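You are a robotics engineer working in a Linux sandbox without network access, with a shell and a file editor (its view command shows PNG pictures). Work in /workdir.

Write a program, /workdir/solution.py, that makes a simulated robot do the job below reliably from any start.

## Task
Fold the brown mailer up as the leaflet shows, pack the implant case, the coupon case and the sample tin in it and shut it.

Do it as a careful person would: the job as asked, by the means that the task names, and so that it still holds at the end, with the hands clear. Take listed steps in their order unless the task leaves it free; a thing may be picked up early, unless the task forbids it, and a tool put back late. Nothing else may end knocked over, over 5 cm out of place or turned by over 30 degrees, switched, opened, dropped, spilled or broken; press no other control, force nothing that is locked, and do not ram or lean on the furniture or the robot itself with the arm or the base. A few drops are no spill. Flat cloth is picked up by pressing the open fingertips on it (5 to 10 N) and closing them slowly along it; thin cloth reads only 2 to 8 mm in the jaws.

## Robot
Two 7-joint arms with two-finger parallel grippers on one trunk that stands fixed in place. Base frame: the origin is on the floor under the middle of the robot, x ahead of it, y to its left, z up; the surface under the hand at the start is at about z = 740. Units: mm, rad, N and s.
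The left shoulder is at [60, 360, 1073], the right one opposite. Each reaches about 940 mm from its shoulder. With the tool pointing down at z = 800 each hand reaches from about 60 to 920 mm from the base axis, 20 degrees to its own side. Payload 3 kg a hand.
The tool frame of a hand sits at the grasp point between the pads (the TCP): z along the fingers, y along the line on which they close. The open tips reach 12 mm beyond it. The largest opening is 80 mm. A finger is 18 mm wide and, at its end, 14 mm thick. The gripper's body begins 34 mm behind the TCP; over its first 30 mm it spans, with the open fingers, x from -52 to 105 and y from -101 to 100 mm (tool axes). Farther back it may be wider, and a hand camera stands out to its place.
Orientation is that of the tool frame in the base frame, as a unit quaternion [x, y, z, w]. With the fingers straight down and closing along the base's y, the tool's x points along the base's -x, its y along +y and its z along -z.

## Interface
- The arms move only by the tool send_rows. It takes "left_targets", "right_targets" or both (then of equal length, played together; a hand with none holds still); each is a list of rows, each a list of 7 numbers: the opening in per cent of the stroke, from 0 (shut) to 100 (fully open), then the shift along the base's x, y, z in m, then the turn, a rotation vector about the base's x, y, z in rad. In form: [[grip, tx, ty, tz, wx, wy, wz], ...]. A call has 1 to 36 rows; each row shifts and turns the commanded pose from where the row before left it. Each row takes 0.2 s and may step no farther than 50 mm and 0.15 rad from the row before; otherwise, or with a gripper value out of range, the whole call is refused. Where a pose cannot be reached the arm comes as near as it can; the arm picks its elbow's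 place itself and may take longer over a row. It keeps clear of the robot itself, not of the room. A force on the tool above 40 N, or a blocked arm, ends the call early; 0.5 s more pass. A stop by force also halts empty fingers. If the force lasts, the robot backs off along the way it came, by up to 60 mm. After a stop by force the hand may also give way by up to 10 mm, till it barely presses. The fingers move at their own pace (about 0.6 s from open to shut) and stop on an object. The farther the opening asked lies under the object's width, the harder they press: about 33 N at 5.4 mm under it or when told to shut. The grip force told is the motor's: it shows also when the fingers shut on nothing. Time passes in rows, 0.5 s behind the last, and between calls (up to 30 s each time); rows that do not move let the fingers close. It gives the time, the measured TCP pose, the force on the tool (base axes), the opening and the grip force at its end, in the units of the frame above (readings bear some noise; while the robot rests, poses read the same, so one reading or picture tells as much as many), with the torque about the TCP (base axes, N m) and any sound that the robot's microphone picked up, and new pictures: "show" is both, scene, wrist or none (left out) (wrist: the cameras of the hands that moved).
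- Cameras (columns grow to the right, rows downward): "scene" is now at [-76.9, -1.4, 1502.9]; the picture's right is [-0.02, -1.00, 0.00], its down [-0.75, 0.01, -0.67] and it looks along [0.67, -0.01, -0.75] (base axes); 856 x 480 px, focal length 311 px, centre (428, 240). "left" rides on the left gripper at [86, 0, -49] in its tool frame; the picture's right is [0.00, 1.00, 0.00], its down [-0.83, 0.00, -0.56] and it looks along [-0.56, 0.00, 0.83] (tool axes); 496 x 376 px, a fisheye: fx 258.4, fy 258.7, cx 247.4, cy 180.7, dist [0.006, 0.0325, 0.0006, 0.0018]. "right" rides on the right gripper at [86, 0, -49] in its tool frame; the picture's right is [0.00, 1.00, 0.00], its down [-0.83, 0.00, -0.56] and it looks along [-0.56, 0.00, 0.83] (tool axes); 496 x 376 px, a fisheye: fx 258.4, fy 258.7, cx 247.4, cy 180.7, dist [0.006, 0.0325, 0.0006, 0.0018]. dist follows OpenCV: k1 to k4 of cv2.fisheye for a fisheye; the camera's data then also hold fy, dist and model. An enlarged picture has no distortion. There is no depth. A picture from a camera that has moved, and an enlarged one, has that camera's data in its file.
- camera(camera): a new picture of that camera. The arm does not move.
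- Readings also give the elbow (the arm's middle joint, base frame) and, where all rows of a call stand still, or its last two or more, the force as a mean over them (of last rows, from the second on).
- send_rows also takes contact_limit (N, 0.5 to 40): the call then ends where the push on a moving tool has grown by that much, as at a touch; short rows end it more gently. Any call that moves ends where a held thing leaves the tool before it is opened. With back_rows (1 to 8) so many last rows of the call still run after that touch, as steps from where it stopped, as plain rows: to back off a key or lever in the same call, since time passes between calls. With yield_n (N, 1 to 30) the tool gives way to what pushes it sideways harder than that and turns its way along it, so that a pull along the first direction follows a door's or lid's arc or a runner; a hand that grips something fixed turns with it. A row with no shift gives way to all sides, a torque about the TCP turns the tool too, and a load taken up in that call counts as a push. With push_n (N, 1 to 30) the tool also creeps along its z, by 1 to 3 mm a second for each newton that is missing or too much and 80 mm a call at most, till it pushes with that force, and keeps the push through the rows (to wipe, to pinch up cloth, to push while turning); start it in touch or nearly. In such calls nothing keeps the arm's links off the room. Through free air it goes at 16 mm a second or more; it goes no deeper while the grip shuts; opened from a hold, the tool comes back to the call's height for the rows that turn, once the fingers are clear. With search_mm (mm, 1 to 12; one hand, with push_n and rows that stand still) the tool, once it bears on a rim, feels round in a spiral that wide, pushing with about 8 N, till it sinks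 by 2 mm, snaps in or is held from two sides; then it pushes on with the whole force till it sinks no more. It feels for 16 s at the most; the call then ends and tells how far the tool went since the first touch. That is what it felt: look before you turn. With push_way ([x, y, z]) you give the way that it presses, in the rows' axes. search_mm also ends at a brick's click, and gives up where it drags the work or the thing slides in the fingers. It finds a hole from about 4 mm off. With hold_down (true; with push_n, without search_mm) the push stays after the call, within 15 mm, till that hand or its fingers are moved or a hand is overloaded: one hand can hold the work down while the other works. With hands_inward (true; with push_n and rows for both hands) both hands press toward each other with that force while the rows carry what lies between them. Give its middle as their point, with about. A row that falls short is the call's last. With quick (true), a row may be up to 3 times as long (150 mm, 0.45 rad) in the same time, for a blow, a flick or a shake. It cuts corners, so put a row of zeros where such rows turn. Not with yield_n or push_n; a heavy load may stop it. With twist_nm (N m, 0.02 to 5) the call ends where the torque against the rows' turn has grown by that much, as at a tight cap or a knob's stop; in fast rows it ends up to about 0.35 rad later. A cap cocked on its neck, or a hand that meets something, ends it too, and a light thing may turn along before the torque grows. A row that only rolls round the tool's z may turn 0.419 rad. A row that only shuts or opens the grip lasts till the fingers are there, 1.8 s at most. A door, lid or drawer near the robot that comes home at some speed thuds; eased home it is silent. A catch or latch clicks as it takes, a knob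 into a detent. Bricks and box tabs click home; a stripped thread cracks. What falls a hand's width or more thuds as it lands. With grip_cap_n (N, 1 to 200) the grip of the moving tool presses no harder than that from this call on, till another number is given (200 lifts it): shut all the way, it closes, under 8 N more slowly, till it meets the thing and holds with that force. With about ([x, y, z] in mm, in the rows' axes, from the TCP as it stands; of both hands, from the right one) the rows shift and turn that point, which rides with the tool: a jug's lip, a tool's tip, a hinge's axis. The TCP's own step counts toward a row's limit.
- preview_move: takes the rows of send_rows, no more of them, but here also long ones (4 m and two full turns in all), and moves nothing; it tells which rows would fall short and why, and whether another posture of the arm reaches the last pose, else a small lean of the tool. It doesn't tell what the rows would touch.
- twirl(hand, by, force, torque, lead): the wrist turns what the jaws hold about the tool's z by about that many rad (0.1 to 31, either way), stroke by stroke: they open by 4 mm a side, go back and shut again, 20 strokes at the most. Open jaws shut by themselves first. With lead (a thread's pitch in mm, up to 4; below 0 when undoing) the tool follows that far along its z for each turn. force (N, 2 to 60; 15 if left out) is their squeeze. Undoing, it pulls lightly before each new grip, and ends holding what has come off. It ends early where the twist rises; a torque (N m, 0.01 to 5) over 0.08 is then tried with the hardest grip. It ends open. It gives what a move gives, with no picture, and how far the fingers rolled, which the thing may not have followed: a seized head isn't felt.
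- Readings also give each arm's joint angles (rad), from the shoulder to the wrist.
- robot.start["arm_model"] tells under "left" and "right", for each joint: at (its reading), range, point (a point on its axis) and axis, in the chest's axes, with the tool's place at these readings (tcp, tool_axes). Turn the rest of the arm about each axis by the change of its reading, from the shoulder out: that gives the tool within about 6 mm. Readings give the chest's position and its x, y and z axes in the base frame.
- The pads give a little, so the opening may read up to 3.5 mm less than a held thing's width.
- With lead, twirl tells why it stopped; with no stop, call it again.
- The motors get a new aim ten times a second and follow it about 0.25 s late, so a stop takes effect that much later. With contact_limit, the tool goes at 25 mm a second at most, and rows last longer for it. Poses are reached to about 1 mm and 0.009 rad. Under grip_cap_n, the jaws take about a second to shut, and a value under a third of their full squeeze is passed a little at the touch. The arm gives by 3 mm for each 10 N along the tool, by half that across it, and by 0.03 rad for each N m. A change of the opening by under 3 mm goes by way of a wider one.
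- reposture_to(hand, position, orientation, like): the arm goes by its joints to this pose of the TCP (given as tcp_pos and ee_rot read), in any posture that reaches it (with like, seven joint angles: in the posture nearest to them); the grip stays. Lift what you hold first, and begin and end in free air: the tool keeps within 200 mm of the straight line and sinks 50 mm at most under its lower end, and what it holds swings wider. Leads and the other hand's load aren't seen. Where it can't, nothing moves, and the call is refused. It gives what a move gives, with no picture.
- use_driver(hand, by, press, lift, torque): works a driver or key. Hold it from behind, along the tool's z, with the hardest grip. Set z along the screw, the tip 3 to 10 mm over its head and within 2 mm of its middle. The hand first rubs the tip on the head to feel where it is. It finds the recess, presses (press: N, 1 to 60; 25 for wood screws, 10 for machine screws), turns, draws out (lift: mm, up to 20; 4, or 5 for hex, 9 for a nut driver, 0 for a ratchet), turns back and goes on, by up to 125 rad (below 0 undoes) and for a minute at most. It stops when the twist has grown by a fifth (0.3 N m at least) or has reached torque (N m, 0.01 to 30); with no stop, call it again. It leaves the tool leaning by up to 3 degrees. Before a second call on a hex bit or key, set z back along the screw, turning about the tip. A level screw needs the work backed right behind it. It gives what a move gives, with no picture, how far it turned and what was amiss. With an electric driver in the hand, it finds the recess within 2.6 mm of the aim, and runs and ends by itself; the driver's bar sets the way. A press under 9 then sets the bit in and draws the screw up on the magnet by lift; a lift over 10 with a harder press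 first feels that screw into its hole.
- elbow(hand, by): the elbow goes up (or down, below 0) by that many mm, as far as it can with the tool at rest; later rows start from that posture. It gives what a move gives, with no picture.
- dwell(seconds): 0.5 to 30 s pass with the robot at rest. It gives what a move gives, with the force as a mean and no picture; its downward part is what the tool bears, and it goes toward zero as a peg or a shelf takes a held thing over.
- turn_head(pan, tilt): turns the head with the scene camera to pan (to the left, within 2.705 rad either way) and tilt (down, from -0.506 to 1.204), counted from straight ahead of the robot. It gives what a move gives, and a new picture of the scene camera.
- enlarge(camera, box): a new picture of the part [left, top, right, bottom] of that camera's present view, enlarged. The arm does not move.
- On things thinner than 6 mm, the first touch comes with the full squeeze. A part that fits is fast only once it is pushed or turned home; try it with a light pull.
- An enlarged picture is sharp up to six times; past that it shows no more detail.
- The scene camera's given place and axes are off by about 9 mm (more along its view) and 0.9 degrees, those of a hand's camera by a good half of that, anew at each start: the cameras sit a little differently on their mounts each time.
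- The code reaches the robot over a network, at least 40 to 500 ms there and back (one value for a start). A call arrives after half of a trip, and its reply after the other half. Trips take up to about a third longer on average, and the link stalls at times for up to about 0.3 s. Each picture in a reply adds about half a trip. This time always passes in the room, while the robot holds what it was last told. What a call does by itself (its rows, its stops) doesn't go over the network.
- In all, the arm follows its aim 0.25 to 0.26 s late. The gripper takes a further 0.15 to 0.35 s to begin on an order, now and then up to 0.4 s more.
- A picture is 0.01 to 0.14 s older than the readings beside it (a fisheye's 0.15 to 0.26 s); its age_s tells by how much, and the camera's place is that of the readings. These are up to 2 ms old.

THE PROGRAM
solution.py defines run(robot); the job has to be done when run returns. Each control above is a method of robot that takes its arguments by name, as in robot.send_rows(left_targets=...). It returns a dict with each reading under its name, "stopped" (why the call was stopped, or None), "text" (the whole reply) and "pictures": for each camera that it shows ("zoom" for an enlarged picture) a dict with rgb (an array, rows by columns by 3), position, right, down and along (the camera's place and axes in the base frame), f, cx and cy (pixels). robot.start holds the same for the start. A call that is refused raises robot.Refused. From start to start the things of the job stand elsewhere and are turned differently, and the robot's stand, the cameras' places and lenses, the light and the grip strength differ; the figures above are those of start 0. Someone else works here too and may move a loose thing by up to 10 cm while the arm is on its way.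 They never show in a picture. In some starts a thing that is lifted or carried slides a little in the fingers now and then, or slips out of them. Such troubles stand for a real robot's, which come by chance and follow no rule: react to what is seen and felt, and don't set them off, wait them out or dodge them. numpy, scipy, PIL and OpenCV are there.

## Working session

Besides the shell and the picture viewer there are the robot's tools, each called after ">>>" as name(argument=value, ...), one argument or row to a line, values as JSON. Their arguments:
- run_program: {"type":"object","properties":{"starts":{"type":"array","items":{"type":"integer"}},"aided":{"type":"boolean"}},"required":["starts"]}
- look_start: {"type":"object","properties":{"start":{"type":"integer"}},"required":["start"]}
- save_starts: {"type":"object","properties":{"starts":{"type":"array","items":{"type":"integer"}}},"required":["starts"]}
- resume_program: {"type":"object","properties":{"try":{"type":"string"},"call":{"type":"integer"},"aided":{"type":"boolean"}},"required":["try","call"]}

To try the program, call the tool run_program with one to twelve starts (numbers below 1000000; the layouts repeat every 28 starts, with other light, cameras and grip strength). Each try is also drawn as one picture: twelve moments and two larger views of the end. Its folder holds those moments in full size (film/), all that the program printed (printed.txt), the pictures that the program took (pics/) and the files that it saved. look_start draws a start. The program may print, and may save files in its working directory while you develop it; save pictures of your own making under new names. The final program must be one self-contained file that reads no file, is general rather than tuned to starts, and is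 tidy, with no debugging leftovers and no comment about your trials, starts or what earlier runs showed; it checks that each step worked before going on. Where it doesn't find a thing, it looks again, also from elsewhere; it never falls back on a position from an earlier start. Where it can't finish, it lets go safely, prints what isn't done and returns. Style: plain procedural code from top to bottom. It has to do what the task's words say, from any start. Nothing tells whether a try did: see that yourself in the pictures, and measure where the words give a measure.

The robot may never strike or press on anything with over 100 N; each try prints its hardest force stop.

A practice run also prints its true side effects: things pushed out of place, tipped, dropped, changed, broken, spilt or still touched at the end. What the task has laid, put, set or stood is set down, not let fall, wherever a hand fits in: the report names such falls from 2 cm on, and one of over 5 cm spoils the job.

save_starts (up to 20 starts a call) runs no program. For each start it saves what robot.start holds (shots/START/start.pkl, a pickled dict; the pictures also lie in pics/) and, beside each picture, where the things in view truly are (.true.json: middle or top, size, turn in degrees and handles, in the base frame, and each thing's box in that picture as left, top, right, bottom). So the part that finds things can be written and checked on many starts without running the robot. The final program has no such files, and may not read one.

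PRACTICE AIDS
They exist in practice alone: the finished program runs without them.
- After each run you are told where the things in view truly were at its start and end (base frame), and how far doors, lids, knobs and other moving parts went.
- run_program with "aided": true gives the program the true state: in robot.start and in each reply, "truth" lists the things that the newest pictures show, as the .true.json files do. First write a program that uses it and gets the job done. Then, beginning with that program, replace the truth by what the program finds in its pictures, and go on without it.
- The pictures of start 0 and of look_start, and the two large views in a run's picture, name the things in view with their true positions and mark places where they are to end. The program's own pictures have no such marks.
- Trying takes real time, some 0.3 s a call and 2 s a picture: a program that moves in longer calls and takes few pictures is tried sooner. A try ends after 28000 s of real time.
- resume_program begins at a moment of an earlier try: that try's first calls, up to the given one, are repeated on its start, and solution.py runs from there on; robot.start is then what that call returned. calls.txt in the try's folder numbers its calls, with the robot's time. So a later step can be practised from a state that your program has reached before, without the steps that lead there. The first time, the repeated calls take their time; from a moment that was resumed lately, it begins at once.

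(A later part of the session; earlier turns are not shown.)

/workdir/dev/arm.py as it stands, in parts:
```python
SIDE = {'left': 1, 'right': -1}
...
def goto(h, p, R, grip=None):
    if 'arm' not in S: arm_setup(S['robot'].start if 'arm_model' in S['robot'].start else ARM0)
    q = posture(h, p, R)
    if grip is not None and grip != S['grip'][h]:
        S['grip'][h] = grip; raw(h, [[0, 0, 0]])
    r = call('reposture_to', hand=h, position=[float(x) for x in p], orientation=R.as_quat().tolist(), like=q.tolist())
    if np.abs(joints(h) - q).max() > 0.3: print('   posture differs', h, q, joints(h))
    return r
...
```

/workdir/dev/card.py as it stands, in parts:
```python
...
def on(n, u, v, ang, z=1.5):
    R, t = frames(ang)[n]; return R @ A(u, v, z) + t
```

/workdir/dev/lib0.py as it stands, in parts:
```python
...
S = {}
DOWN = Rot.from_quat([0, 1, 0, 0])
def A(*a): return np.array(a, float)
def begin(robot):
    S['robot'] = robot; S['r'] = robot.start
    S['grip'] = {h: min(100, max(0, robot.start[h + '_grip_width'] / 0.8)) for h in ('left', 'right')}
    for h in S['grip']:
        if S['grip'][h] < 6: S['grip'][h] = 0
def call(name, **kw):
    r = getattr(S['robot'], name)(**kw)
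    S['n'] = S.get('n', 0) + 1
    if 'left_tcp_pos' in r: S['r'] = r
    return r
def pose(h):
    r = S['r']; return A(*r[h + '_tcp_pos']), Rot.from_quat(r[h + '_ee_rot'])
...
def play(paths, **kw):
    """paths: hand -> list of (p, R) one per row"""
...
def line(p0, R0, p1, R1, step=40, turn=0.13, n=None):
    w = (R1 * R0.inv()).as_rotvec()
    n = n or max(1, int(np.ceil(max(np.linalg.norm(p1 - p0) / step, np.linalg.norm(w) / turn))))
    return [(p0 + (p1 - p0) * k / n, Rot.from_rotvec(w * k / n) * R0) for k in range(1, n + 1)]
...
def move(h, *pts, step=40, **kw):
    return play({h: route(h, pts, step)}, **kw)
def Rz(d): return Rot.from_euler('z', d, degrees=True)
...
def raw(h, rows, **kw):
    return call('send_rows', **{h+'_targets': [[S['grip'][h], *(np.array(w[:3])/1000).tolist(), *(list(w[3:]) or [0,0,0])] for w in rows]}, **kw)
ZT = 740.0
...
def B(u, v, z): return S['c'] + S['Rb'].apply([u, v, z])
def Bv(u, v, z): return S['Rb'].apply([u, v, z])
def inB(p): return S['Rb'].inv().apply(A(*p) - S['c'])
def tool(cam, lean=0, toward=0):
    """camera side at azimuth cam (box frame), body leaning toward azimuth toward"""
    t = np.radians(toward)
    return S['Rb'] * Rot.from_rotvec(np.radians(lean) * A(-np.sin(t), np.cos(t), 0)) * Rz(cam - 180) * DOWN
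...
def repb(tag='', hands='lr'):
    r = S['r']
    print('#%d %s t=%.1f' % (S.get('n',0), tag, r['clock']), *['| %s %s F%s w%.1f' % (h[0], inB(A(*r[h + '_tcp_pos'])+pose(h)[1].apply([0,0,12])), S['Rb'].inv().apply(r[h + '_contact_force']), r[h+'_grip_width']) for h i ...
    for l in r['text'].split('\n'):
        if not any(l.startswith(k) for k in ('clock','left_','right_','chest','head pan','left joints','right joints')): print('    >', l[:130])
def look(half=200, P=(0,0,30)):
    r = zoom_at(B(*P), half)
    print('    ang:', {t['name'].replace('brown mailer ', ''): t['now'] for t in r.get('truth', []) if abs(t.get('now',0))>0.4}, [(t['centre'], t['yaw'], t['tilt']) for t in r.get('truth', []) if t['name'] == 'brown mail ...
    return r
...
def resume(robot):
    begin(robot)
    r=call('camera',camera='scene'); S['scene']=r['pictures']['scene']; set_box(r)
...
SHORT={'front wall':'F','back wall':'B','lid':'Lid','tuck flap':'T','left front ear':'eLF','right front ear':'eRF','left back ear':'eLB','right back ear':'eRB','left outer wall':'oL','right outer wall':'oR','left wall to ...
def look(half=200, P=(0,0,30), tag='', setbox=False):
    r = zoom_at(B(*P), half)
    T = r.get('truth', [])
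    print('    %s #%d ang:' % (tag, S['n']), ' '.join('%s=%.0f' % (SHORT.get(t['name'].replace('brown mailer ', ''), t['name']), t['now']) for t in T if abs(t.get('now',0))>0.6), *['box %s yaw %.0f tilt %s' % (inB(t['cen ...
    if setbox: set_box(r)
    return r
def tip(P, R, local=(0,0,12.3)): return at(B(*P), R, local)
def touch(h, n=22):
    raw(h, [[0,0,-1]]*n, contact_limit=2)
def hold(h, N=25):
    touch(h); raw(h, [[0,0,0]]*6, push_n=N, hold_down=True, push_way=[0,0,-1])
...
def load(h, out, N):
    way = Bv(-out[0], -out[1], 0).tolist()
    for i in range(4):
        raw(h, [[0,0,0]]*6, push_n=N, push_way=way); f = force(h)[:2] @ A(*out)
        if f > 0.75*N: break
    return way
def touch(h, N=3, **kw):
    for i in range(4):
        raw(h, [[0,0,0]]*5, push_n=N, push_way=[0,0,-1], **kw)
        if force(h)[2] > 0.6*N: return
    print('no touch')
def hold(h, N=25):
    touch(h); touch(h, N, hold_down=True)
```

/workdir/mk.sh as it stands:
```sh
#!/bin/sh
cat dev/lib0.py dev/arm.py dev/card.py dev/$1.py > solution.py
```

>>> run_program(
  starts=[5],
  aided=true,
)

```text
start 5: the program ran to its end; ended at 51 s after 28 calls; force stops 0; side effects: lab box right inner is still touched; lab box leaflet is still touched; picture: runs/025_start5/film.png
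truly, at the start (base frame, mm): brown mailer middle [518.0, 5.0, 741.0], turned -32.0 degrees; implant case middle [438.0, 275.0, 749.0], turned -57.0 degrees; brown mailer inside top [520.0, 8.0, 743.0], turned -32.0 degrees; coupon case middle [392.0, -221.0, 748.0], turned -169.0 degrees; sample tin middle [552.0, -245.0, 749.0], turned -133.0 degrees; brown mailer lid middle [609.0, 149.0, 741.0], turned to -0.0 degrees (shut 90.0, open 0.0); brown mailer right front ear middle [568.0, -127.0, 741.0], turned to -0.0 degrees (shut 90.0, open 0.0); brown mailer tuck flap middle [652.0, 217.0, 741.0], turned to -0.0 degrees (shut 90.0, open 0.0); brown mailer right lid wing middle [699.0, 91.0, 741.0], turned to 0.0 degrees (shut 90.0, open 0.0); brown mailer back wall middle [564.0, 78.0, 741.0], turned to -0.0 degrees (shut 90.0, open 0.0); brown mailer left lid wing middle [518.0, 206.0, 741.0], turned to 0.0 degrees (shut 90.0, open 0.0); brown mailer front wall middle [472.0, -68.0, 741.0], turned to 0.0 degrees (shut 90.0, open 0.0); brown mailer right back ear middle [658.0, 16.0, 741.0], turned to 0.0 degrees (shut 90.0, open 0.0); brown mailer left back ear middle [468.0, 136.0, 741.0], turned to 0.0 degrees (shut 90.0, open 0.0); brown mailer right outer wall middle [626.0, -63.0, 741.0], turned to -0.0 degrees (shut 90.0, open 0.0); brown mailer right wall top middle [658.0, -84.0, 741.0], turned to -0.0 degrees (shut 90.0, open 0.0)
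truly, at the end (base frame, mm): brown mailer middle [519.0, 5.0, 742.0], turned -32.0 degrees; implant case middle [438.0, 275.0, 749.0], turned -57.0 degrees; brown mailer inside top [521.0, 8.0, 743.0], turned -32.0 degrees; coupon case middle [392.0, -221.0, 748.0], turned -169.0 degrees; sample tin middle [552.0, -245.0, 749.0], turned -133.0 degrees; brown mailer right inner wall middle [690.0, -103.0, 741.0], turned to 0.2 degrees (shut 90.0, open 0.0); brown mailer right wall top middle [659.0, -83.0, 741.0], turned to -0.1 degrees (shut 90.0, open 0.0); brown mailer tuck flap middle [652.0, 218.0, 743.0], turned to 3.4 degrees (shut 90.0, open 0.0); brown mailer lid middle [609.0, 149.0, 742.0], turned to 0.0 degrees (shut 90.0, open 0.0); brown mailer right outer wall middle [627.0, -63.0, 742.0], turned to -0.1 degrees (shut 90.0, open 0.0); brown mailer right back ear middle [659.0, 17.0, 742.0], turned to 0.2 degrees (shut 90.0, open 0.0); brown mailer right front ear middle [569.0, -127.0, 742.0], turned to -0.0 degrees (shut 90.0, open 0.0); brown mailer left lid wing middle [518.0, 206.0, 742.0], turned to 0.3 degrees (shut 90.0, open 0.0); brown mailer right lid wing middle [700.0, 92.0, 742.0], turned to 0.3 degrees (shut 90.0, open 0.0); brown mailer back wall middle [564.0, 78.0, 742.0], turned to -0.0 degrees (shut 90.0, open 0.0); brown mailer left back ear middle [468.0, 137.0, 742.0], turned to 0.2 degrees (shut 90.0, open 0.0)
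truly, parts that move: brown mailer lid turns from 90 (shut) to 0 (open) degrees: -0 at the start, -0 to 0.1 on the way, 0 at the end; brown mailer right front ear turns from 90 (shut) to 0 (open) degrees: -0 at the start, -0 to -0 on the way, -0 at the end; brown mailer tuck flap turns from 90 (shut) to 0 (open) degrees: -0 at the start, -0 to 3.4 on the way, 3.4 at the end; brown mailer right lid wing turns from 90 (shut) to 0 (open) degrees: 0 at the start, 0 to 0.3 on the way, 0.3 at the end; brown mailer back wall turns from 90 (shut) to 0 (open) degrees: -0 at the start, -0 to -0 on the way, -0 at the end; brown mailer left lid wing turns from 90 (shut) to 0 (open) degrees: 0 at the start, 0 to 0.3 on the way, 0.3 at the end; brown mailer front wall turns from 90 (shut) to 0 (open) degrees: 0 at the start, 0 to 0 on the way, 0 at the end; brown mailer right back ear turns from 90 (shut) to 0 (open) degrees: 0 at the start, 0 to 0.2 on the way, 0.2 at the end
#4 goto t=9.2 | l [  0.2 296.6 120.5] F[0.4 0.3 0.5] w0.2 | r [  0.6 141.7 120.1] F[-0.6 -0.8 -0.8] w0.0
#8 hold t=15.7 | l [  0.2 298.6   8.7] F[-0.6 -0.3  0.1] w0.2 | r [ -0.  143.5   5.2] F[-2.9 -8.9 29.5] w0.0
#10 touch t=18.8 | l [  0.5 298.7   0.2] F[-1.1  0.3  2.7] w0.2
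#11 load t=20.6 | l [  0.2 292.5   0.4] F[ 0.4 10.1  3. ] w0.2 | r [  0.1 143.5   5.2] F[-2.9 -9.5 28.4] w0.0
#12 lift t=22.8 | l [  0.3 280.3  36.4] F[ 0.1 -0.1  0.3] w0.2 | r [  0.  143.6   5.2] F[-2.9 -9.3 27.9] w0.0
     #13 ang: T=3 box [0.8 0.5 2. ] yaw -32 tilt 0
#14 in t=27.0 | l [  0.5 217.1  37. ] F[-0.6 -0.  -0.5] w0.2
     #15 ang: T=3 box [0.8 0.5 2. ] yaw -32 tilt 0
     #17 ang: T=3 box [0.8 0.5 2. ] yaw -32 tilt 0
#23 hold t=41.5 | l [ -0.8 273.7 130.2] F[-0.7 -0.2 -0.9] w0.2 | r [199.3   1.5   4.4] F[-3.8 -4.4 15.5] w79.8
#27 pinch t=50.5 | l [ -0.4 219.9  34.2] F[-0.2 -1.   0.5] w0.2 | r [199.5   1.7   4.4] F[-2.5 -4.1 14.3] w79.8
     #28 ang: T=3 box [0. 0. 2.] yaw -32 tilt 0
```

```bash
cd /workdir && cat > dev/e17.py <<'E'
def run(robot):
    resume(robot)
    way=load('left',(0,1),12); repb('load')
    raw('left',[Bv(0,-2.5,12),Bv(0,-4.5,9),Bv(0,-6,6),Bv(0,-6,3)]); repb('lift'); look(150,(0,200,20))
    def W(v,z,l): R=tool(90,l,90); return (tip((0,v,z),R),R)
    move('left',W(260,36,8),W(231,40,15),W(216,38,15),step=5); repb('in','l'); look(150,(0,200,20))
    move('left',W(275,45,10),W(275,130,0),step=15); look(150,(0,200,20),setbox=True)
    raw('right',[[0,0,20]]*6)
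    RH=tool(180,10,0); goto('right',tip((200,0,120),RH),RH,100); move('right',(tip((200,0,12),RH),RH),step=25); hold('right',15); repb('hold')
    R=tool(180); goto('left',tip((0,240,130),R),R,100)
    move('left',(tip((0,236,34),R),R,100,25),(tip((0,220,34),R),R,60,4),(tip((0,220,34),R),R,0)); raw('left',[[0,0,0]]*3); repb('pinch'); look(200,(0,130,50))
E
./mk.sh e17
```

```text
(no output)
```

>>> resume_program(
  try="025_start5",
  call=10,
  aided=true,
)

```text
start 5: the program ran to its end; ended at 48 s after 20 calls; force stops 1, the hardest at 46 N; side effects: lab box right inner is still touched; picture: runs/026_start5/film.png
truly, at the start (base frame, mm): brown mailer middle [518.0, 5.0, 741.0], turned -32.0 degrees; implant case middle [438.0, 275.0, 749.0], turned -57.0 degrees; brown mailer inside top [520.0, 8.0, 743.0], turned -32.0 degrees; coupon case middle [392.0, -221.0, 748.0], turned -169.0 degrees; sample tin middle [552.0, -245.0, 749.0], turned -133.0 degrees; brown mailer lid middle [609.0, 149.0, 741.0], turned to -0.0 degrees (shut 90.0, open 0.0); brown mailer right front ear middle [568.0, -127.0, 741.0], turned to -0.0 degrees (shut 90.0, open 0.0); brown mailer tuck flap middle [652.0, 217.0, 741.0], turned to -0.0 degrees (shut 90.0, open 0.0); brown mailer right lid wing middle [699.0, 91.0, 741.0], turned to 0.0 degrees (shut 90.0, open 0.0); brown mailer back wall middle [564.0, 78.0, 741.0], turned to -0.0 degrees (shut 90.0, open 0.0); brown mailer left lid wing middle [518.0, 206.0, 741.0], turned to 0.0 degrees (shut 90.0, open 0.0); brown mailer front wall middle [472.0, -68.0, 741.0], turned to 0.0 degrees (shut 90.0, open 0.0); brown mailer right back ear middle [658.0, 16.0, 741.0], turned to 0.0 degrees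 (shut 90.0, open 0.0); brown mailer left back ear middle [468.0, 136.0, 741.0], turned to 0.0 degrees (shut 90.0, open 0.0); brown mailer right outer wall middle [626.0, -63.0, 741.0], turned to -0.0 degrees (shut 90.0, open 0.0); brown mailer right wall top middle [658.0, -84.0, 741.0], turned to -0.0 degrees (shut 90.0, open 0.0)
truly, at the end (base frame, mm): brown mailer middle [517.0, 2.0, 742.0], turned -32.0 degrees; implant case middle [438.0, 275.0, 749.0], turned -57.0 degrees; brown mailer inside top [519.0, 6.0, 743.0], turned -32.0 degrees; coupon case middle [392.0, -221.0, 748.0], turned -169.0 degrees; sample tin middle [552.0, -245.0, 749.0], turned -133.0 degrees; brown mailer right inner wall middle [689.0, -105.0, 741.0], turned to 0.1 degrees (shut 90.0, open 0.0); brown mailer right wall top middle [658.0, -86.0, 741.0], turned to -0.1 degrees (shut 90.0, open 0.0); brown mailer tuck flap middle [649.0, 214.0, 751.0], turned to 17.5 degrees (shut 90.0, open 0.0); brown mailer lid middle [607.0, 147.0, 741.0], turned to 0.0 degrees (shut 90.0, open 0.0); brown mailer right outer wall middle [626.0, -66.0, 741.0], turned to -0.0 degrees (shut 90.0, open 0.0); brown mailer right back ear middle [657.0, 14.0, 742.0], turned to 0.2 degrees (shut 90.0, open 0.0); brown mailer left lid wing middle [516.0, 203.0, 742.0], turned to 0.7 degrees (shut 90.0, open 0.0); brown mailer right front ear middle [568.0, -129.0, 742.0], turned to 0.0 degrees (shut 90.0, open 0.0); brown mailer right lid wing middle [698.0, 89.0, 742.0], turned to 0.5 degrees (shut 90.0, open 0.0); brown mailer back wall middle [563.0, 75.0, 742.0], turned to -0.0 degrees (shut 90.0, open 0.0); brown mailer left back ear middle [466.0, 134.0, 742.0], turned to 0.2 degrees (shut 90.0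, open 0.0)
truly, parts that move: brown mailer lid turns from 90 (shut) to 0 (open) degrees: -0 at the start, -0 to 0.1 on the way, 0 at the end; brown mailer right front ear turns from 90 (shut) to 0 (open) degrees: -0 at the start, -0 to -0 on the way, 0 at the end; brown mailer tuck flap turns from 90 (shut) to 0 (open) degrees: -0 at the start, -0 to 34.3 on the way, 17.5 at the end; brown mailer right lid wing turns from 90 (shut) to 0 (open) degrees: 0 at the start, 0 to 0.5 on the way, 0.5 at the end; brown mailer back wall turns from 90 (shut) to 0 (open) degrees: -0 at the start, -0.1 to -0 on the way, -0 at the end; brown mailer left lid wing turns from 90 (shut) to 0 (open) degrees: 0 at the start, 0 to 0.7 on the way, 0.7 at the end; brown mailer front wall turns from 90 (shut) to 0 (open) degrees: 0 at the start, 0 to 0 on the way, 0 at the end; brown mailer right back ear turns from 90 (shut) to 0 (open) degrees: 0 at the start, 0 to 0.2 on the way, 0.2 at the end
#2 load t=20.6 | l [  0.1 292.3   0.2] F[-0.2 13.1  4.3] w0.0 | r [ -0.2 143.3   4.9] F[ -3.  -10.   28.3] w0.0
#3 lift t=22.0 | l [ -0.4 281.3  35.8] F[-1.2 26.3 12.7] w0.0 | r [ -0.2 143.    4.8] F[ -3.6 -10.5  27.5] w0.0
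     #4 ang: T=34 box [0. 0. 2.] yaw -32 tilt 0
#5 in t=23.4 | l [  1.  274.   41.9] F[-0.3 -0.1  0.5] w13.9
    > stops so far: 1, the hardest at 46 N
    > stopped in row 4 (left hand): the force on the tool passed its limit at 46 N (the readings are from after the stop); the commanded
     #6 ang: T=18 wL=1 box [ 0.7 -3.1  2. ] yaw -32 tilt 0
     #8 ang: T=18 wL=1 box [-0.1 -3.6  2. ] yaw -32 tilt 0
#15 hold t=37.9 | l [ -1.3 278.3 130.5] F[-0.9  0.7  0.1] w0.2 | r [201.8   2.7   4.4] F[-3.8 -2.8 15.2] w79.8
    > stops so far: 1, the hardest at 46 N
#19 pinch t=47.6 | l [ -0.6 219.5  35. ] F[ 0.1  0.3 -0.7] w0.0 | r [201.9   2.9   4.4] F[-3.1 -2.  15. ] w79.8
    > stops so far: 1, the hardest at 46 N
     #20 ang: T=18 wL=1 box [0.8 0.5 2. ] yaw -32 tilt 0
```

```bash
cd /workdir && cat >> dev/lib0.py <<'E'
def edge_lift(h, out, L, gap, degs=(0,10,19,27,35), over=(2.5,5,6.5,7,7)):
    o = A(*out, 0); th = np.radians(degs)
    pts = [o*(-gap-over[0])*k for k in (0,0.4,0.8,1,1)] + [o*(-gap - w + L*(np.cos(t)-1)) + A(0,0,L*np.sin(t)) for t, w in zip(th[1:], over[1:])]
    return raw(h, [Bv(*(b-a)) for a, b in zip(pts, pts[1:])])
E
cat > dev/e17.py <<'E'
def run(robot):
    resume(robot)
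    hold('right',15); touch('left',2); repb('touch')
    v=inB(pose('left')[0])[1]
    edge_lift('left',(0,1),62,v-291); repb('lift'); look(150,(0,200,20))
    def W(v,z,l=0): R=tool(90,l,90); return (tip((0,v,z),R),R)
    move('left',W(300,30),W(300,3),step=15); look(150,(0,200,20),setbox=True)
    move('left',W(289,3),W(283,16),W(275,27),W(260,38,8),W(231,42,15),W(214,38,15),step=6); repb('in'); look(150,(0,200,20))
    move('left',W(275,45,10),W(275,130,0),step=15); look(150,(0,200,20),setbox=True)
    raw('right',[[0,0,20]]*6)
    RH=tool(180,10,0); goto('right',tip((200,0,120),RH),RH,100); move('right',(tip((200,0,12),RH),RH),step=25); hold('right',15); repb('hold')
    R=tool(180); goto('left',tip((0,240,130),R),R,100)
    move('left',(tip((0,236,34),R),R,100,25),(tip((0,220,34),R),R,60,4),(tip((0,220,34),R),R,0)); raw('left',[[0,0,0]]*3); repb('pinch'); look(200,(0,130,50))
E
./mk.sh e17
```

```text
(no output)
```

>>> resume_program(
  try="025_start5",
  call=5,
  aided=true,
)

```text
start 5: the program ran to its end; ended at 51 s after 26 calls; force stops 0; side effects: lab box flap is still touched; lab box right inner is still touched; picture: runs/027_start5/film.png
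truly, at the start (base frame, mm): brown mailer middle [518.0, 5.0, 741.0], turned -32.0 degrees; implant case middle [438.0, 275.0, 749.0], turned -57.0 degrees; brown mailer inside top [520.0, 8.0, 743.0], turned -32.0 degrees; coupon case middle [392.0, -221.0, 748.0], turned -169.0 degrees; sample tin middle [552.0, -245.0, 749.0], turned -133.0 degrees; brown mailer lid middle [609.0, 149.0, 741.0], turned to -0.0 degrees (shut 90.0, open 0.0); brown mailer right front ear middle [568.0, -127.0, 741.0], turned to -0.0 degrees (shut 90.0, open 0.0); brown mailer tuck flap middle [652.0, 217.0, 741.0], turned to -0.0 degrees (shut 90.0, open 0.0); brown mailer right lid wing middle [699.0, 91.0, 741.0], turned to 0.0 degrees (shut 90.0, open 0.0); brown mailer back wall middle [564.0, 78.0, 741.0], turned to -0.0 degrees (shut 90.0, open 0.0); brown mailer left lid wing middle [518.0, 206.0, 741.0], turned to 0.0 degrees (shut 90.0, open 0.0); brown mailer front wall middle [472.0, -68.0, 741.0], turned to 0.0 degrees (shut 90.0, open 0.0); brown mailer right back ear middle [658.0, 16.0, 741.0], turned to 0.0 degrees (shut 90.0, open 0.0); brown mailer left back ear middle [468.0, 136.0, 741.0], turned to 0.0 degrees (shut 90.0, open 0.0); brown mailer right outer wall middle [626.0, -63.0, 741.0], turned to -0.0 degrees (shut 90.0, open 0.0); brown mailer right wall top middle [658.0, -84.0, 741.0], turned to -0.0 degrees (shut 90.0, open 0.0)
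truly, at the end (base frame, mm): brown mailer middle [520.0, 4.0, 742.0], turned -32.0 degrees; implant case middle [438.0, 275.0, 749.0], turned -57.0 degrees; brown mailer inside top [522.0, 7.0, 743.0], turned -32.0 degrees; coupon case middle [392.0, -221.0, 748.0], turned -169.0 degrees; sample tin middle [552.0, -245.0, 749.0], turned -133.0 degrees; brown mailer tuck flap middle [635.0, 191.0, 773.0], turned to 89.1 degrees (shut 90.0, open 0.0); brown mailer right inner wall middle [692.0, -103.0, 741.0], turned to 0.3 degrees (shut 90.0, open 0.0); brown mailer right wall top middle [661.0, -83.0, 741.0], turned to -0.3 degrees (shut 90.0, open 0.0); brown mailer lid middle [609.0, 149.0, 742.0], turned to 0.5 degrees (shut 90.0, open 0.0); brown mailer right outer wall middle [629.0, -63.0, 741.0], turned to 0.0 degrees (shut 90.0, open 0.0); brown mailer right front ear middle [571.0, -127.0, 742.0], turned to 0.0 degrees (shut 90.0, open 0.0); brown mailer right back ear middle [660.0, 17.0, 742.0], turned to 0.1 degrees (shut 90.0, open 0.0); brown mailer right lid wing middle [700.0, 92.0, 742.0], turned to 0.1 degrees (shut 90.0, open 0.0); brown mailer left lid wing middle [518.0, 205.0, 742.0], turned to 0.1 degrees (shut 90.0, open 0.0); brown mailer back wall middle [565.0, 77.0, 742.0], turned to -0.0 degrees (shut 90.0, open 0.0); brown mailer left back ear middle [468.0, 135.0, 742.0], turned to 0.1 degrees (shut 90.0, open 0.0)
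truly, parts that move: brown mailer lid turns from 90 (shut) to 0 (open) degrees: -0 at the start, -0 to 0.5 on the way, 0.5 at the end; brown mailer right front ear turns from 90 (shut) to 0 (open) degrees: -0 at the start, -0 to -0 on the way, 0 at the end; brown mailer tuck flap turns from 90 (shut) to 0 (open) degrees: -0 at the start, -0 to 110.7 on the way, 89.1 at the end; brown mailer right lid wing turns from 90 (shut) to 0 (open) degrees: 0 at the start, 0 to 0.1 on the way, 0.1 at the end; brown mailer back wall turns from 90 (shut) to 0 (open) degrees: -0 at the start, -0 to -0 on the way, -0 at the end; brown mailer left lid wing turns from 90 (shut) to 0 (open) degrees: 0 at the start, 0 to 0.2 on the way, 0.1 at the end; brown mailer front wall turns from 90 (shut) to 0 (open) degrees: 0 at the start, 0 to 0 on the way, -0 at the end; brown mailer right back ear turns from 90 (shut) to 0 (open) degrees: 0 at the start, 0 to 0.1 on the way, 0.1 at the end
#6 touch t=18.9 | l [  0.3 298.6   0.2] F[ 0.  -0.2  1.9] w0.1 | r [  0.  143.2   5.3] F[-0.2 -3.1 15.1] w0.1
#7 lift t=21.1 | l [ -1.1 278.9  38.5] F[-1.7 13.8  5.1] w0.1 | r [ -0.1 141.9   5.1] F[-1.6 -9.6 15.4] w0.1
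     #8 ang: T=37 box [ 1.9 -1.2  2. ] yaw -32 tilt 0
     #10 ang: T=14 box [ 1.4 -0.3  2. ] yaw -32 tilt 0
#11 in t=26.9 | l [  1.  215.9  38.4] F[0.4 2.9 1. ] w0.1 | r [ -1.2 143.4   5.4] F[-0.4 -5.4 14.5] w0.1
     #12 ang: T=111 box [0. 0. 2.] yaw -32 tilt 0
     #14 ang: T=54 box [0. 0. 2.] yaw -32 tilt 0
#21 hold t=41.6 | l [ -0.4 273.3 130.2] F[-0.3  0.6  0.2] w0.1 | r [201.7   0.6   4.5] F[-2.6 -3.8 13.8] w79.9
#25 pinch t=50.6 | l [ -0.2 220.9  35.1] F[-0.1  1.  -0.1] w2.5 | r [202.2   1.4   4.6] F[-2.9 -4.5 16.7] w79.9
     #26 ang: T=89 box [0.8 0.5 2. ] yaw -32 tilt 0
```

```bash
cd /workdir && tail -2 runs/027_start5/calls.txt && cat > dev/e18.py <<'E'
def run(robot):
    resume(robot); h='left'
    p,R=pose(h); p0=inB(p); off=p0-A(0,220,1.5)
    def P(b,l,extra=0):
        q=on('Lid',0,220,{'B':b,'Lid':l}); d=q-A(0,51.5,1.5)
        return (B(*(q+off+extra*d/np.linalg.norm(d))),R)
    def go(*pts): 
        play({h:[P(*w) for w in pts]}); repb(str(pts[-1])); look(260,(0,80,80))
    go(*[(b,0,1.5) for b in range(4,41,4)])
    go(*[(b,0,1.5) for b in range(44,77,4)])
    go(*[(b,0,1) for b in range(72,23,-6)])
    go((30,-10),(36,-20),(42,-28),(50,-36),(60,-45))
    go(*[(b,-45-(b-60)*0.3) for b in range(66,121,6)])
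    go(*[(b,-45-(b-60)*0.3) for b in range(126,157,6)])
    go(*[(b,-40) for b in (150,140,130,120,110,100,90)])
    S['grip'][h]=60; raw(h,[[0,0,0]]*4); look(260,(0,80,80))
    raw(h,[[0,0,15]]*4); look(260,(0,80,80))
E
./mk.sh e18
```

```text
30 50.6 s send_rows
31 50.7 s enlarge
```

>>> resume_program(
  try="027_start5",
  call=31,
  aided=true,
)

```text
start 5: the program ran to its end; ended at 71 s after 19 calls; force stops 1, the hardest at 40 N; side effects: lab box right inner is still touched; picture: runs/028_start5/film.png
truly, at the start (base frame, mm): brown mailer middle [518.0, 5.0, 741.0], turned -32.0 degrees; implant case middle [438.0, 275.0, 749.0], turned -57.0 degrees; brown mailer inside top [520.0, 8.0, 743.0], turned -32.0 degrees; coupon case middle [392.0, -221.0, 748.0], turned -169.0 degrees; sample tin middle [552.0, -245.0, 749.0], turned -133.0 degrees; brown mailer lid middle [609.0, 149.0, 741.0], turned to -0.0 degrees (shut 90.0, open 0.0); brown mailer right front ear middle [568.0, -127.0, 741.0], turned to -0.0 degrees (shut 90.0, open 0.0); brown mailer tuck flap middle [652.0, 217.0, 741.0], turned to -0.0 degrees (shut 90.0, open 0.0); brown mailer right lid wing middle [699.0, 91.0, 741.0], turned to 0.0 degrees (shut 90.0, open 0.0); brown mailer back wall middle [564.0, 78.0, 741.0], turned to -0.0 degrees (shut 90.0, open 0.0); brown mailer left lid wing middle [518.0, 206.0, 741.0], turned to 0.0 degrees (shut 90.0, open 0.0); brown mailer front wall middle [472.0, -68.0, 741.0], turned to 0.0 degrees (shut 90.0, open 0.0); brown mailer right back ear middle [658.0, 16.0, 741.0], turned to 0.0 degrees (shut 90.0, open 0.0); brown mailer left back ear middle [468.0, 136.0, 741.0], turned to 0.0 degrees (shut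 90.0, open 0.0); brown mailer right outer wall middle [626.0, -63.0, 741.0], turned to -0.0 degrees (shut 90.0, open 0.0); brown mailer right wall top middle [658.0, -84.0, 741.0], turned to -0.0 degrees (shut 90.0, open 0.0)
truly, at the end (base frame, mm): brown mailer middle [494.0, -37.0, 742.0], turned -32.0 degrees; implant case middle [438.0, 275.0, 749.0], turned -57.0 degrees; brown mailer inside top [496.0, -33.0, 743.0], turned -32.0 degrees; coupon case middle [392.0, -221.0, 748.0], turned -169.0 degrees; sample tin middle [552.0, -245.0, 749.0], turned -133.0 degrees; brown mailer right inner wall middle [665.0, -144.0, 741.0], turned to 0.1 degrees (shut 90.0, open 0.0); brown mailer right wall top middle [634.0, -125.0, 741.0], turned to -0.1 degrees (shut 90.0, open 0.0); brown mailer right outer wall middle [602.0, -105.0, 741.0], turned to -0.0 degrees (shut 90.0, open 0.0); brown mailer right back ear middle [634.0, -25.0, 742.0], turned to 0.2 degrees (shut 90.0, open 0.0); brown mailer right lid wing middle [675.0, 50.0, 742.0], turned to 0.1 degrees (shut 90.0, open 0.0); brown mailer right front ear middle [544.0, -168.0, 742.0], turned to 0.0 degrees (shut 90.0, open 0.0); brown mailer back wall middle [539.0, 36.0, 741.0], turned to 0.0 degrees (shut 90.0, open 0.0); leaflet middle [885.0, -19.0, 873.0], turned -101.0 degrees; brown mailer lid middle [584.0, 108.0, 741.0], turned to 0.0 degrees (shut 90.0, open 0.0); brown mailer front wall middle [448.0, -109.0, 742.0], turned to 0.0 degrees (shut 90.0, open 0.0); brown mailer tuck flap middle [625.0, 173.0, 755.0], turned to 25.7 degrees (shut 90.0, open 0.0)
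truly, parts that move: brown mailer lid turns from 90 (shut) to 0 (open) degrees: -0 at the start, -0 to 0.5 on the way, 0 at the end; brown mailer right front ear turns from 90 (shut) to 0 (open) degrees: -0 at the start, -0 to -0 on the way, 0 at the end; brown mailer tuck flap turns from 90 (shut) to 0 (open) degrees: -0 at the start, -0 to 53.6 on the way, 25.7 at the end; brown mailer right lid wing turns from 90 (shut) to 0 (open) degrees: 0 at the start, 0 to 0.1 on the way, 0.1 at the end; brown mailer back wall turns from 90 (shut) to 0 (open) degrees: -0 at the start, -0 to -0 on the way, 0 at the end; brown mailer left lid wing turns from 90 (shut) to 0 (open) degrees: 0 at the start, 0 to 0.2 on the way, 0.1 at the end; brown mailer front wall turns from 90 (shut) to 0 (open) degrees: 0 at the start, 0 to 0 on the way, 0 at the end; brown mailer right back ear turns from 90 (shut) to 0 (open) degrees: 0 at the start, 0 to 0.2 on the way, 0.2 at the end
#2 (40, 0, 1.5) t=54.0 | l [ -1.7 231.  143.9] F[ 0.5 -0.4 -0.7] w0.1 | r [201.4  48.9   3.8] F[-1.5 -1.7 15.1] w79.6
    > stops so far: 1, the hardest at 40 N
     #3 ang: T=26 box [0. 0. 2.] yaw -32 tilt 0
#4 (76, 0, 1.5) t=56.5 | l [ -1.1 141.2 200.7] F[-0.3  0.4  0. ] w0.1 | r [201.4  48.8   3.8] F[-2.4 -0.5 15.6] w79.5
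    > stops so far: 1, the hardest at 40 N
     #5 ang: T=26 box [0. 0. 2.] yaw -32 tilt 0
#6 (24, 0, 1) t=59.0 | l [  2.2 254.6 104.9] F[-0.2 -1.   0.5] w0.1 | r [201.5  48.8   3.8] F[-3.3 -1.7 15. ] w79.5
    > stops so far: 1, the hardest at 40 N
     #7 ang: T=26 box [0. 0. 2.] yaw -32 tilt 0
#8 (60, -45) t=60.7 | l [ -2.1 231.9 120.7] F[ 0.1 -0.2  0.4] w0.1 | r [201.5  49.    3.8] F[-1.8 -2.  14.6] w79.9
    > stops so far: 1, the hardest at 40 N
     #9 ang: T=26 box [0. 0. 2.] yaw -32 tilt 0
#10 (120, -63.0) t=63.4 | l [ -1.4 118.9 178. ] F[-0.3  0.1 -0.7] w0.1 | r [201.5  49.    3.8] F[-2.7 -0.  16.2] w79.9
    > stops so far: 1, the hardest at 40 N
     #11 ang: T=26 box [0. 0. 2.] yaw -32 tilt 0
#12 (156, -73.8) t=65.3 | l [ -2.1  53.2 161.6] F[ 0.1  0.9 -0.7] w0.1 | r [201.5  49.    3.8] F[-2.3 -0.8 14.6] w79.7
    > stops so far: 1, the hardest at 40 N
     #13 ang:  box [0. 0. 2.] yaw -32 tilt 0
#14 (90, -40) t=67.4 | l [ -0.  164.9 180.8] F[0.  0.  0.4] w0.1 | r [201.6  48.9   3.8] F[-2.5 -1.3 15.3] w79.7
    > stops so far: 1, the hardest at 40 N
     #15 ang: T=26 box [0. 0. 2.] yaw -32 tilt 0
     #17 ang: T=26 box [0. 0. 2.] yaw -32 tilt 0
     #19 ang: T=26 box [0. 0. 2.] yaw -32 tilt 0
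```

```bash
cd /workdir && cat runs/028_start5/calls.txt | head -32 | tr '\n' ';'; echo; cat runs/027_start5/calls.txt | tr '\n' ';'; ls runs/028_start5/pics runs/028_start5/film | tr '\n' ' '
```

```text
1 1.6 s send_rows;2 5.2 s reposture_to;3 6.6 s send_rows;4 9.1 s reposture_to;5 10.9 s send_rows;6 10.9 s camera;7 12.6 s send_rows;8 14.1 s send_rows;9 15.7 s send_rows;10 17.3 s send_rows;11 18.8 s send_rows;12 21.0 s send_rows;13 21.1 s enlarge;14 22.8 s send_rows;15 22.8 s enlarge;16 27.1 s send_rows;17 27.1 s enlarge;18 29.8 s send_rows;19 29.8 s enlarge;20 31.6 s send_rows;21 33.2 s send_rows;22 35.5 s reposture_to;23 37.0 s send_rows;24 38.6 s send_rows;25 40.2 s send_rows;26 41.8 s send_rows;27 43.6 s send_rows;28 46.5 s reposture_to;29 50.0 s send_rows;30 51.2 s send_rows;31 51.3 s enlarge;32 51.4 s camera;
1 1.6 s send_rows;2 5.2 s reposture_to;3 6.6 s send_rows;4 9.1 s reposture_to;5 10.9 s send_rows;6 10.9 s camera;7 12.6 s send_rows;8 14.2 s send_rows;9 15.7 s send_rows;10 17.3 s send_rows;11 18.9 s send_rows;12 21.1 s send_rows;13 21.1 s enlarge;14 22.6 s send_rows;15 22.6 s enlarge;16 26.9 s send_rows;17 26.9 s enlarge;18 29.6 s send_rows;19 29.6 s enlarge;20 31.4 s send_rows;21 33.1 s send_rows;22 35.3 s reposture_to;23 36.9 s send_rows;24 38.5 s send_rows;25 40.0 s send_rows;26 41.6 s send_rows;27 43.1 s send_rows;28 46.0 s reposture_to;29 49.5 s send_rows;30 50.6 s send_rows;31 50.7 s enlarge;runs/028_start5/film: 00_0s.png 01_5s.png 02_11s.png 03_23s.png 04_30s.png 05_35s.png 06_42s.png 07_50s.png 08_51s.png 09_63s.png 10_70s.png 11_71s.png  runs/028_start5/pics: 040_zoom.json 040_zoom.png 041_scene.json 041_scene.png 043_zoom.json 043_zoom.png 046_zoom.json 046_zoom.png 048_zoom.json 048_zoom.png 050_zoom.json 050_zoom.png 053_zoom.json 053_zoom.png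 055_zoom.json 055_zoom.png 057_zoom.json 057_zoom.png 060_zoom.json 060_zoom.png 062_zoom.json 062_zoom.png 
```

```bash
cd /workdir && cat > dev/lib1.py <<'E'
def aim(h):
    return S.setdefault('aim', {}).get(h) or pose(h)
def sync(h):
    p, R = pose(h); F = A(*S['r'][h + '_contact_force'])
    if np.linalg.norm(F) < 2: F = 0 * F
    z = R.apply([0, 0, 1])
    S.setdefault('aim', {})[h] = (p - 0.15 * F - 0.15 * z * (F @ z), R)
def play(paths, **kw):
    n = max(len(v) for v in paths.values()); rows = {}
    for h, path in paths.items():
        p, R = aim(h); rows[h] = []
        for i in range(n):
            w = path[min(i, len(path) - 1)]
            if len(w) > 2 and w[2] is not None: S['grip'][h] = w[2]
            rows[h].append([float(S['grip'][h]), *((w[0] - p) / 1000).tolist(), *(w[1] * R.inv()).as_rotvec().tolist()])
            p, R = w[0], w[1]
        S['aim'][h] = (p, R)
    for i in range(0, n, 36):
        r = call('send_rows', **{h + '_targets': rr[i:i + 36] for h, rr in rows.items()}, **kw)
        if r['stopped']: break
    for h in paths:
        if r['stopped'] or 'push_n' in kw or 'yield_n' in kw or np.linalg.norm(pose(h)[0] - aim(h)[0]) > 12: sync(h)
    if r['stopped'] and 'contact_limit' not in kw or 'out of reach' in r['text']: repb('TROUBLE')
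    return r
def route(h, pts, step=40, turn=0.13):
    p, R = aim(h); out = []
    for w in pts:
        q, Q = w[0], (w[1] if w[1] is not None else R)
        seg = line(p, R, A(*q), Q, w[3] if len(w) > 3 else step, turn)
        if len(w) > 2 and w[2] is not None: seg = [s + (w[2],) for s in seg]
        out += seg; p, R = A(*q), Q
    return out
def raw(h, rows, **kw):
    p, R = aim(h); path = []
    for w in rows: p = p + A(*w[:3]); path.append((p, R))
    return play({h: path}, **kw)
def grip(h, g, n=3, **kw):
    S['grip'][h] = g; return raw(h, [[0, 0, 0]] * n, **kw)
def rise(h, z):
    p, R = aim(h)
    if p[2] < ZT + z: move(h, (A(p[0], p[1], ZT + z), R), step=30)
_goto = goto
def goto(h, p, R, grip=None):
    r = _goto(h, p, R, grip); S.setdefault('aim', {})[h] = (A(*p), R); return r
def home(h, z=260):
    rise(h, z); goto(h, A(430, SIDE[h] * 400, ZT + z + 20), DOWN)
def truth(name):
    return [t for t in S['T'] if t['name'] == name][0]
def see(tag='', half=260, P=(0, 40, 40), setbox=True):
    r = look(half, P, tag, setbox and True); S['T'] = r['truth']
    S.setdefault('ang', {}).update({SHORT.get(t['name'].replace('brown mailer ', '')): t['now'] for t in r['truth'] if 'now' in t})
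def set_box(r):
    T = [t for t in r['truth'] if t['name'] == 'brown mailer']
    if T: t = T[0]; S['c'] = A(t['centre'][0], t['centre'][1], ZT); S['Rb'] = Rz(t['yaw'])
def holder(h, P, R, N, g=0, z=120):
    goto(h, tip((P[0], P[1], z), R), R, g); move(h, (tip((P[0], P[1], 13), R), R), step=25); hold(h, N)
def shift_item(h, name, to):
    t = truth(name); R = Rz((t['yaw'] + 90) % 180 - 90) * DOWN; p = A(*t['centre'][:2], ZT + 18)
    goto(h, p + (0, 0, 90), R, 100); move(h, (p, R), step=20); grip(h, 0)
    move(h, (p + (0, 0, 30), R), (A(*to, ZT + 48), R), (A(*to, ZT + 19), R, None, 10)); grip(h, 100); rise(h, 130)
def hold_for(h, N): hold(h, N)
E
sed -i 's#dev/card.py#dev/card.py dev/lib1.py dev/steps.py#' mk.sh
cat > dev/steps.py <<'E'
def flap_up(h, az, hinge, L, side, final=112, lean=15):
    """friction-lift the flap whose hinge lies `hinge` from the middle toward azimuth az"""
    o = A(np.cos(np.radians(az)), np.sin(np.radians(az))); s = A(-o[1], o[0]) * side
    def W(r, z, l=0):
        R = tool(az, l, az); return tip((*(o * (hinge + r) + s), z), R), R
    goto(h, *W(L + 16, 100), 0); move(h, W(L + 16, 8), step=25); touch(h, 2)
    edge_lift(h, o, L, inB(pose(h)[0])[:2] @ o - hinge - L - 9); repb('lift')
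    move(h, W(L + 20, 36), W(L + 20, 8), step=15); see('stage1', 200, (*(o * hinge), 20))
    k = L / 62
    move(h, W(L + 16, 4), W(L + 7, 4), W(L + 1, 16 * k), W(L - 7 * k, 27 * k), W(40 * k, 38 * k, lean / 2), W(11, 42 * k, lean),
         W(10.5 + 44 * k * np.cos(np.radians(final)), 44 * k * np.sin(np.radians(final)), lean), step=6); repb('in')
    move(h, W(L, 48, lean), W(L, 130, 0), step=20); see('stage2', 200, (*(o * hinge), 20))
def pinch_wall(h, v, sgn, ang, L, cam, u=0, z=34):
    """pinch an upright-ish wall whose hinge is at v and that leans toward sgn*v"""
    R = tool(cam); d = sgn * max(0, L * np.cos(np.radians(ang)) - 22)
    goto(h, tip((u, v + d, 130), R), R, 100)
    move(h, (tip((u, v + d, z), R), R, 100, 25), (tip((u, v, z), R), R, 60, 4), (tip((u, v, z), R), R, 0)); grip(h, 0); repb('pinch')
def carry_over(h, top=156):
    p, R = aim(h); off = inB(p) - A(0, 220, 1.5)
    def P(b, l, extra=0):
        q = on('Lid', 0, 220, {'B': b, 'Lid': l}); d = q - A(0, 51.5, 1.5)
        return (B(*(q + off + extra * d / np.linalg.norm(d))), R)
    def go(*pts):
        play({h: [P(*w) for w in pts]}); repb(str(pts[-1])); look(260, (0, 80, 80))
    go(*[(b, 0, 1.5) for b in range(4, 41, 4)])
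    go(*[(b, 0, 1.5) for b in range(44, 77, 4)])
    go(*[(b, 0, 1) for b in range(72, 23, -6)])
    go((30, -10), (36, -20), (42, -28), (50, -36), (60, -45))
    go(*[(b, -45 - (b - 60) * 0.3) for b in range(66, 121, 6)])
    go(*[(b, -45 - (b - 60) * 0.3) for b in range(126, top + 1, 6)])
    go(*[(b, -40) for b in (150, 140, 130, 120, 110, 100, 90)])
    grip(h, 60, 4); raw(h, [[0, 0, 15]] * 4); see('free')
E
cat > dev/e19.py <<'E'
def run(robot):
    begin(robot); set_box(robot.start); S['T']=robot.start['truth']
    shift_item('left','implant case',(430,430)); shift_item('right','sample tin',(520,-400))
    holder('left',(30,0),tool(90,15,90),15); flap_up('right',-90,51.5,69,30)
    rise('left',140); home('left',140); rise('right',200)
    holder('right',(0,142),tool(-90,15,-90),15,z=140); flap_up('left',90,220,62,0)
    rise('right',150); holder('right',(200,0),tool(180,10,0),15,100,z=150)
    see(); pinch_wall('left',220,1,S['ang']['T'],62,180)
    carry_over('left')
E
./mk.sh e19
```

```text
(no output)
```

>>> run_program(
  starts=[5],
  aided=true,
)

```text
start 5: the program ran to its end; ended at 131 s after 79 calls; force stops 1, the hardest at 40 N; side effects: lab box right inner is still touched; picture: runs/029_start5/film.png
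truly, at the start (base frame, mm): brown mailer middle [518.0, 5.0, 741.0], turned -32.0 degrees; implant case middle [438.0, 275.0, 749.0], turned -57.0 degrees; brown mailer inside top [520.0, 8.0, 743.0], turned -32.0 degrees; coupon case middle [392.0, -221.0, 748.0], turned -169.0 degrees; sample tin middle [552.0, -245.0, 749.0], turned -133.0 degrees; brown mailer lid middle [609.0, 149.0, 741.0], turned to -0.0 degrees (shut 90.0, open 0.0); brown mailer right front ear middle [568.0, -127.0, 741.0], turned to -0.0 degrees (shut 90.0, open 0.0); brown mailer tuck flap middle [652.0, 217.0, 741.0], turned to -0.0 degrees (shut 90.0, open 0.0); brown mailer right lid wing middle [699.0, 91.0, 741.0], turned to 0.0 degrees (shut 90.0, open 0.0); brown mailer back wall middle [564.0, 78.0, 741.0], turned to -0.0 degrees (shut 90.0, open 0.0); brown mailer left lid wing middle [518.0, 206.0, 741.0], turned to 0.0 degrees (shut 90.0, open 0.0); brown mailer front wall middle [472.0, -68.0, 741.0], turned to 0.0 degrees (shut 90.0, open 0.0); brown mailer right back ear middle [658.0, 16.0, 741.0], turned to 0.0 degrees (shut 90.0, open 0.0); brown mailer left back ear middle [468.0, 136.0, 741.0], turned to 0.0 degrees (shut 90.0, open 0.0); brown mailer right outer wall middle [626.0, -63.0, 741.0], turned to -0.0 degrees (shut 90.0, open 0.0); brown mailer right wall top middle [658.0, -84.0, 741.0], turned to -0.0 degrees (shut 90.0, open 0.0)
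truly, at the end (base frame, mm): brown mailer middle [522.0, 0.0, 742.0], turned -31.0 degrees; implant case middle [432.0, 430.0, 749.0], turned -57.0 degrees; brown mailer inside top [524.0, 4.0, 743.0], turned -31.0 degrees; coupon case middle [392.0, -221.0, 748.0], turned -169.0 degrees; sample tin middle [521.0, -399.0, 749.0], turned -133.0 degrees; brown mailer right inner wall middle [696.0, -104.0, 741.0], turned to 0.4 degrees (shut 90.0, open 0.0); brown mailer right wall top middle [664.0, -85.0, 741.0], turned to 0.0 degrees (shut 90.0, open 0.0); brown mailer right outer wall middle [632.0, -66.0, 742.0], turned to -0.6 degrees (shut 90.0, open 0.0); brown mailer tuck flap middle [595.0, 123.0, 908.0], turned to 6.2 degrees (shut 90.0, open 0.0); brown mailer right back ear middle [659.0, 9.0, 762.0], turned to 0.1 degrees (shut 90.0, open 0.0); brown mailer right front ear middle [575.0, -130.0, 742.0], turned to 0.6 degrees (shut 90.0, open 0.0); brown mailer lid middle [585.0, 105.0, 831.0], turned to 35.6 degrees (shut 90.0, open 0.0); brown mailer right lid wing middle [677.0, 50.0, 830.0], turned to -0.9 degrees (shut 90.0, open 0.0); brown mailer left lid wing middle [493.0, 160.0, 830.0], turned to 0.2 degrees (shut 90.0, open 0.0); leaflet middle [885.0, -19.0, 873.0], turned -101.0 degrees; brown mailer back wall middle [563.0, 68.0, 762.0], turned to 36.7 degrees (shut 90.0, open 0.0)
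truly, parts that move: brown mailer lid turns from 90 (shut) to 0 (open) degrees: -0 at the start, -0 to 75.9 on the way, 35.6 at the end; brown mailer right front ear turns from 90 (shut) to 0 (open) degrees: -0 at the start, -0 to 0.6 on the way, 0.6 at the end; brown mailer tuck flap turns from 90 (shut) to 0 (open) degrees: -0 at the start, -46.3 to 110 on the way, 6.2 at the end; brown mailer right lid wing turns from 90 (shut) to 0 (open) degrees: 0 at the start, -0.9 to 0.2 on the way, -0.9 at the end; brown mailer back wall turns from 90 (shut) to 0 (open) degrees: -0 at the start, -0 to 70.8 on the way, 36.7 at the end; brown mailer left lid wing turns from 90 (shut) to 0 (open) degrees: 0 at the start, 0 to 0.2 on the way, 0.2 at the end; brown mailer front wall turns from 90 (shut) to 0 (open) degrees: 0 at the start, 0 to 0 on the way, 0 at the end; brown mailer right back ear turns from 90 (shut) to 0 (open) degrees: 0 at the start, 0 to 0.1 on the way, 0.1 at the end
0.6 -0.8  2.5] w0.0 | r [ 30.  -43.3  45.5] F[ 0.3 -0.3  0. ] w0.2
    > stops so far: 1, the hardest at 40 N
    stage2 #31 ang:  box [0. 0. 1.] yaw -32 tilt 0
#45 lift t=81.3 | l [ -2.  280.5  37.3] F[-0.9 13.3  5. ] w0.0 | r [ -1.2 142.2   5.4] F[-2.  -9.1 16. ] w0.2
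    > stops so far: 1, the hardest at 40 N
    stage1 #47 ang: T=12 box [1.7 1.1 2. ] yaw -32 tilt 0
#48 in t=87.3 | l [ -0.1 215.1  40.4] F[ 0.   3.2 -0.4] w0.0 | r [ -2.5 142.4   5.3] F[ 0.8 -3.9 14.8] w0.2
    > stops so far: 1, the hardest at 40 N
    stage2 #50 ang: T=54 box [0. 0. 2.] yaw -32 tilt 0
     #58 ang: T=54 box [0.8 0.5 2. ] yaw -32 tilt 0
#62 pinch t=110.9 | l [ -0.9 220.   35. ] F[ 0.1 -0.   0.3] w2.5 | r [201.3   0.6   4.5] F[-3.6 -3.4 13.9] w79.9
    > stops so far: 1, the hardest at 40 N
#63 (40, 0, 1.5) t=113.5 | l [  0.  181.  143.8] F[-1.4  1.5 -1.2] w2.5 | r [201.5   0.8   4.5] F[-3.5 -1.7 14.3] w79.9
    > stops so far: 1, the hardest at 40 N
     #64 ang: T=47 iR=2 tR=2 oR=-3 Lid=11 B=33 box [ 0.5 -0.8  6. ] yaw -31 tilt 0
#65 (76, 0, 1.5) t=116.0 | l [  0.1  93.1 199.6] F[-0.3  0.7 -2. ] w2.5 | r [201.5   0.8   4.5] F[-3.2 -1.7 15.2] w79.9
    > stops so far: 1, the hardest at 40 N
     #66 ang: T=12 iR=2 tR=1 oR=-2 Lid=8 B=71 box [ 0.5 -0.8  5. ] yaw -31 tilt 0
#67 (24, 0, 1) t=118.5 | l [ -0.4 205.8 102.8] F[0.2 0.  0.9] w2.5 | r [201.8   0.9   4.5] F[-2.6 -1.1 13.9] w79.9
    > stops so far: 1, the hardest at 40 N
     #68 ang: T=65 Lid=2 B=23 box [0. 0. 2.] yaw -32 tilt 0
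#69 (60, -45) t=120.2 | l [ -2.3 186.6 122.9] F[-4.7  9.7  5.5] w2.8 | r [203.6  -0.3   4.4] F[ 1.6 -4.9 15.3] w79.9
    > stops so far: 1, the hardest at 40 N
     #70 ang: T=60 Lid=2 B=31 box [ 2. -7.  2.] yaw -30 tilt 0
#71 (120, -63.0) t=122.9 | l [  0.   72.1 180.9] F[-1.7  2.3  4.5] w2.8 | r [203.6  -0.3   4.3] F[ 2.4 -3.3 14.8] w79.9
    > stops so far: 1, the hardest at 40 N
     #72 ang: T=-10 Lid=56 B=46 box [ 2.5 -7.8  1. ] yaw -30 tilt 0
#73 (156, -73.8) t=124.8 | l [  0.9   3.5 162.8] F[2.8 1.6 3.1] w2.8 | r [203.6  -0.3   4.3] F[ 1.3 -5.  16.5] w79.9
    > stops so far: 1, the hardest at 40 N
     #74 ang: T=-46 iR=1 oR=-2 Lid=76 B=61 box [ 2. -7.  2.] yaw -30 tilt 0
#75 (90, -40) t=127.0 | l [ -0.8 117.3 179.2] F[-1.8 -0.4 -0.2] w2.5 | r [203.3   0.4   4.4] F[ 0.1 -3.4 16. ] w79.9
    > stops so far: 1, the hardest at 40 N
     #76 ang: T=10 oR=-1 Lid=37 wR=-1 B=42 box [ 1.6 -2.5  2. ] yaw -31 tilt 0
    free #79 ang: T=6 Lid=36 wR=-1 B=37 box [ 2.1 -3.4  2. ] yaw -31 tilt 0
```

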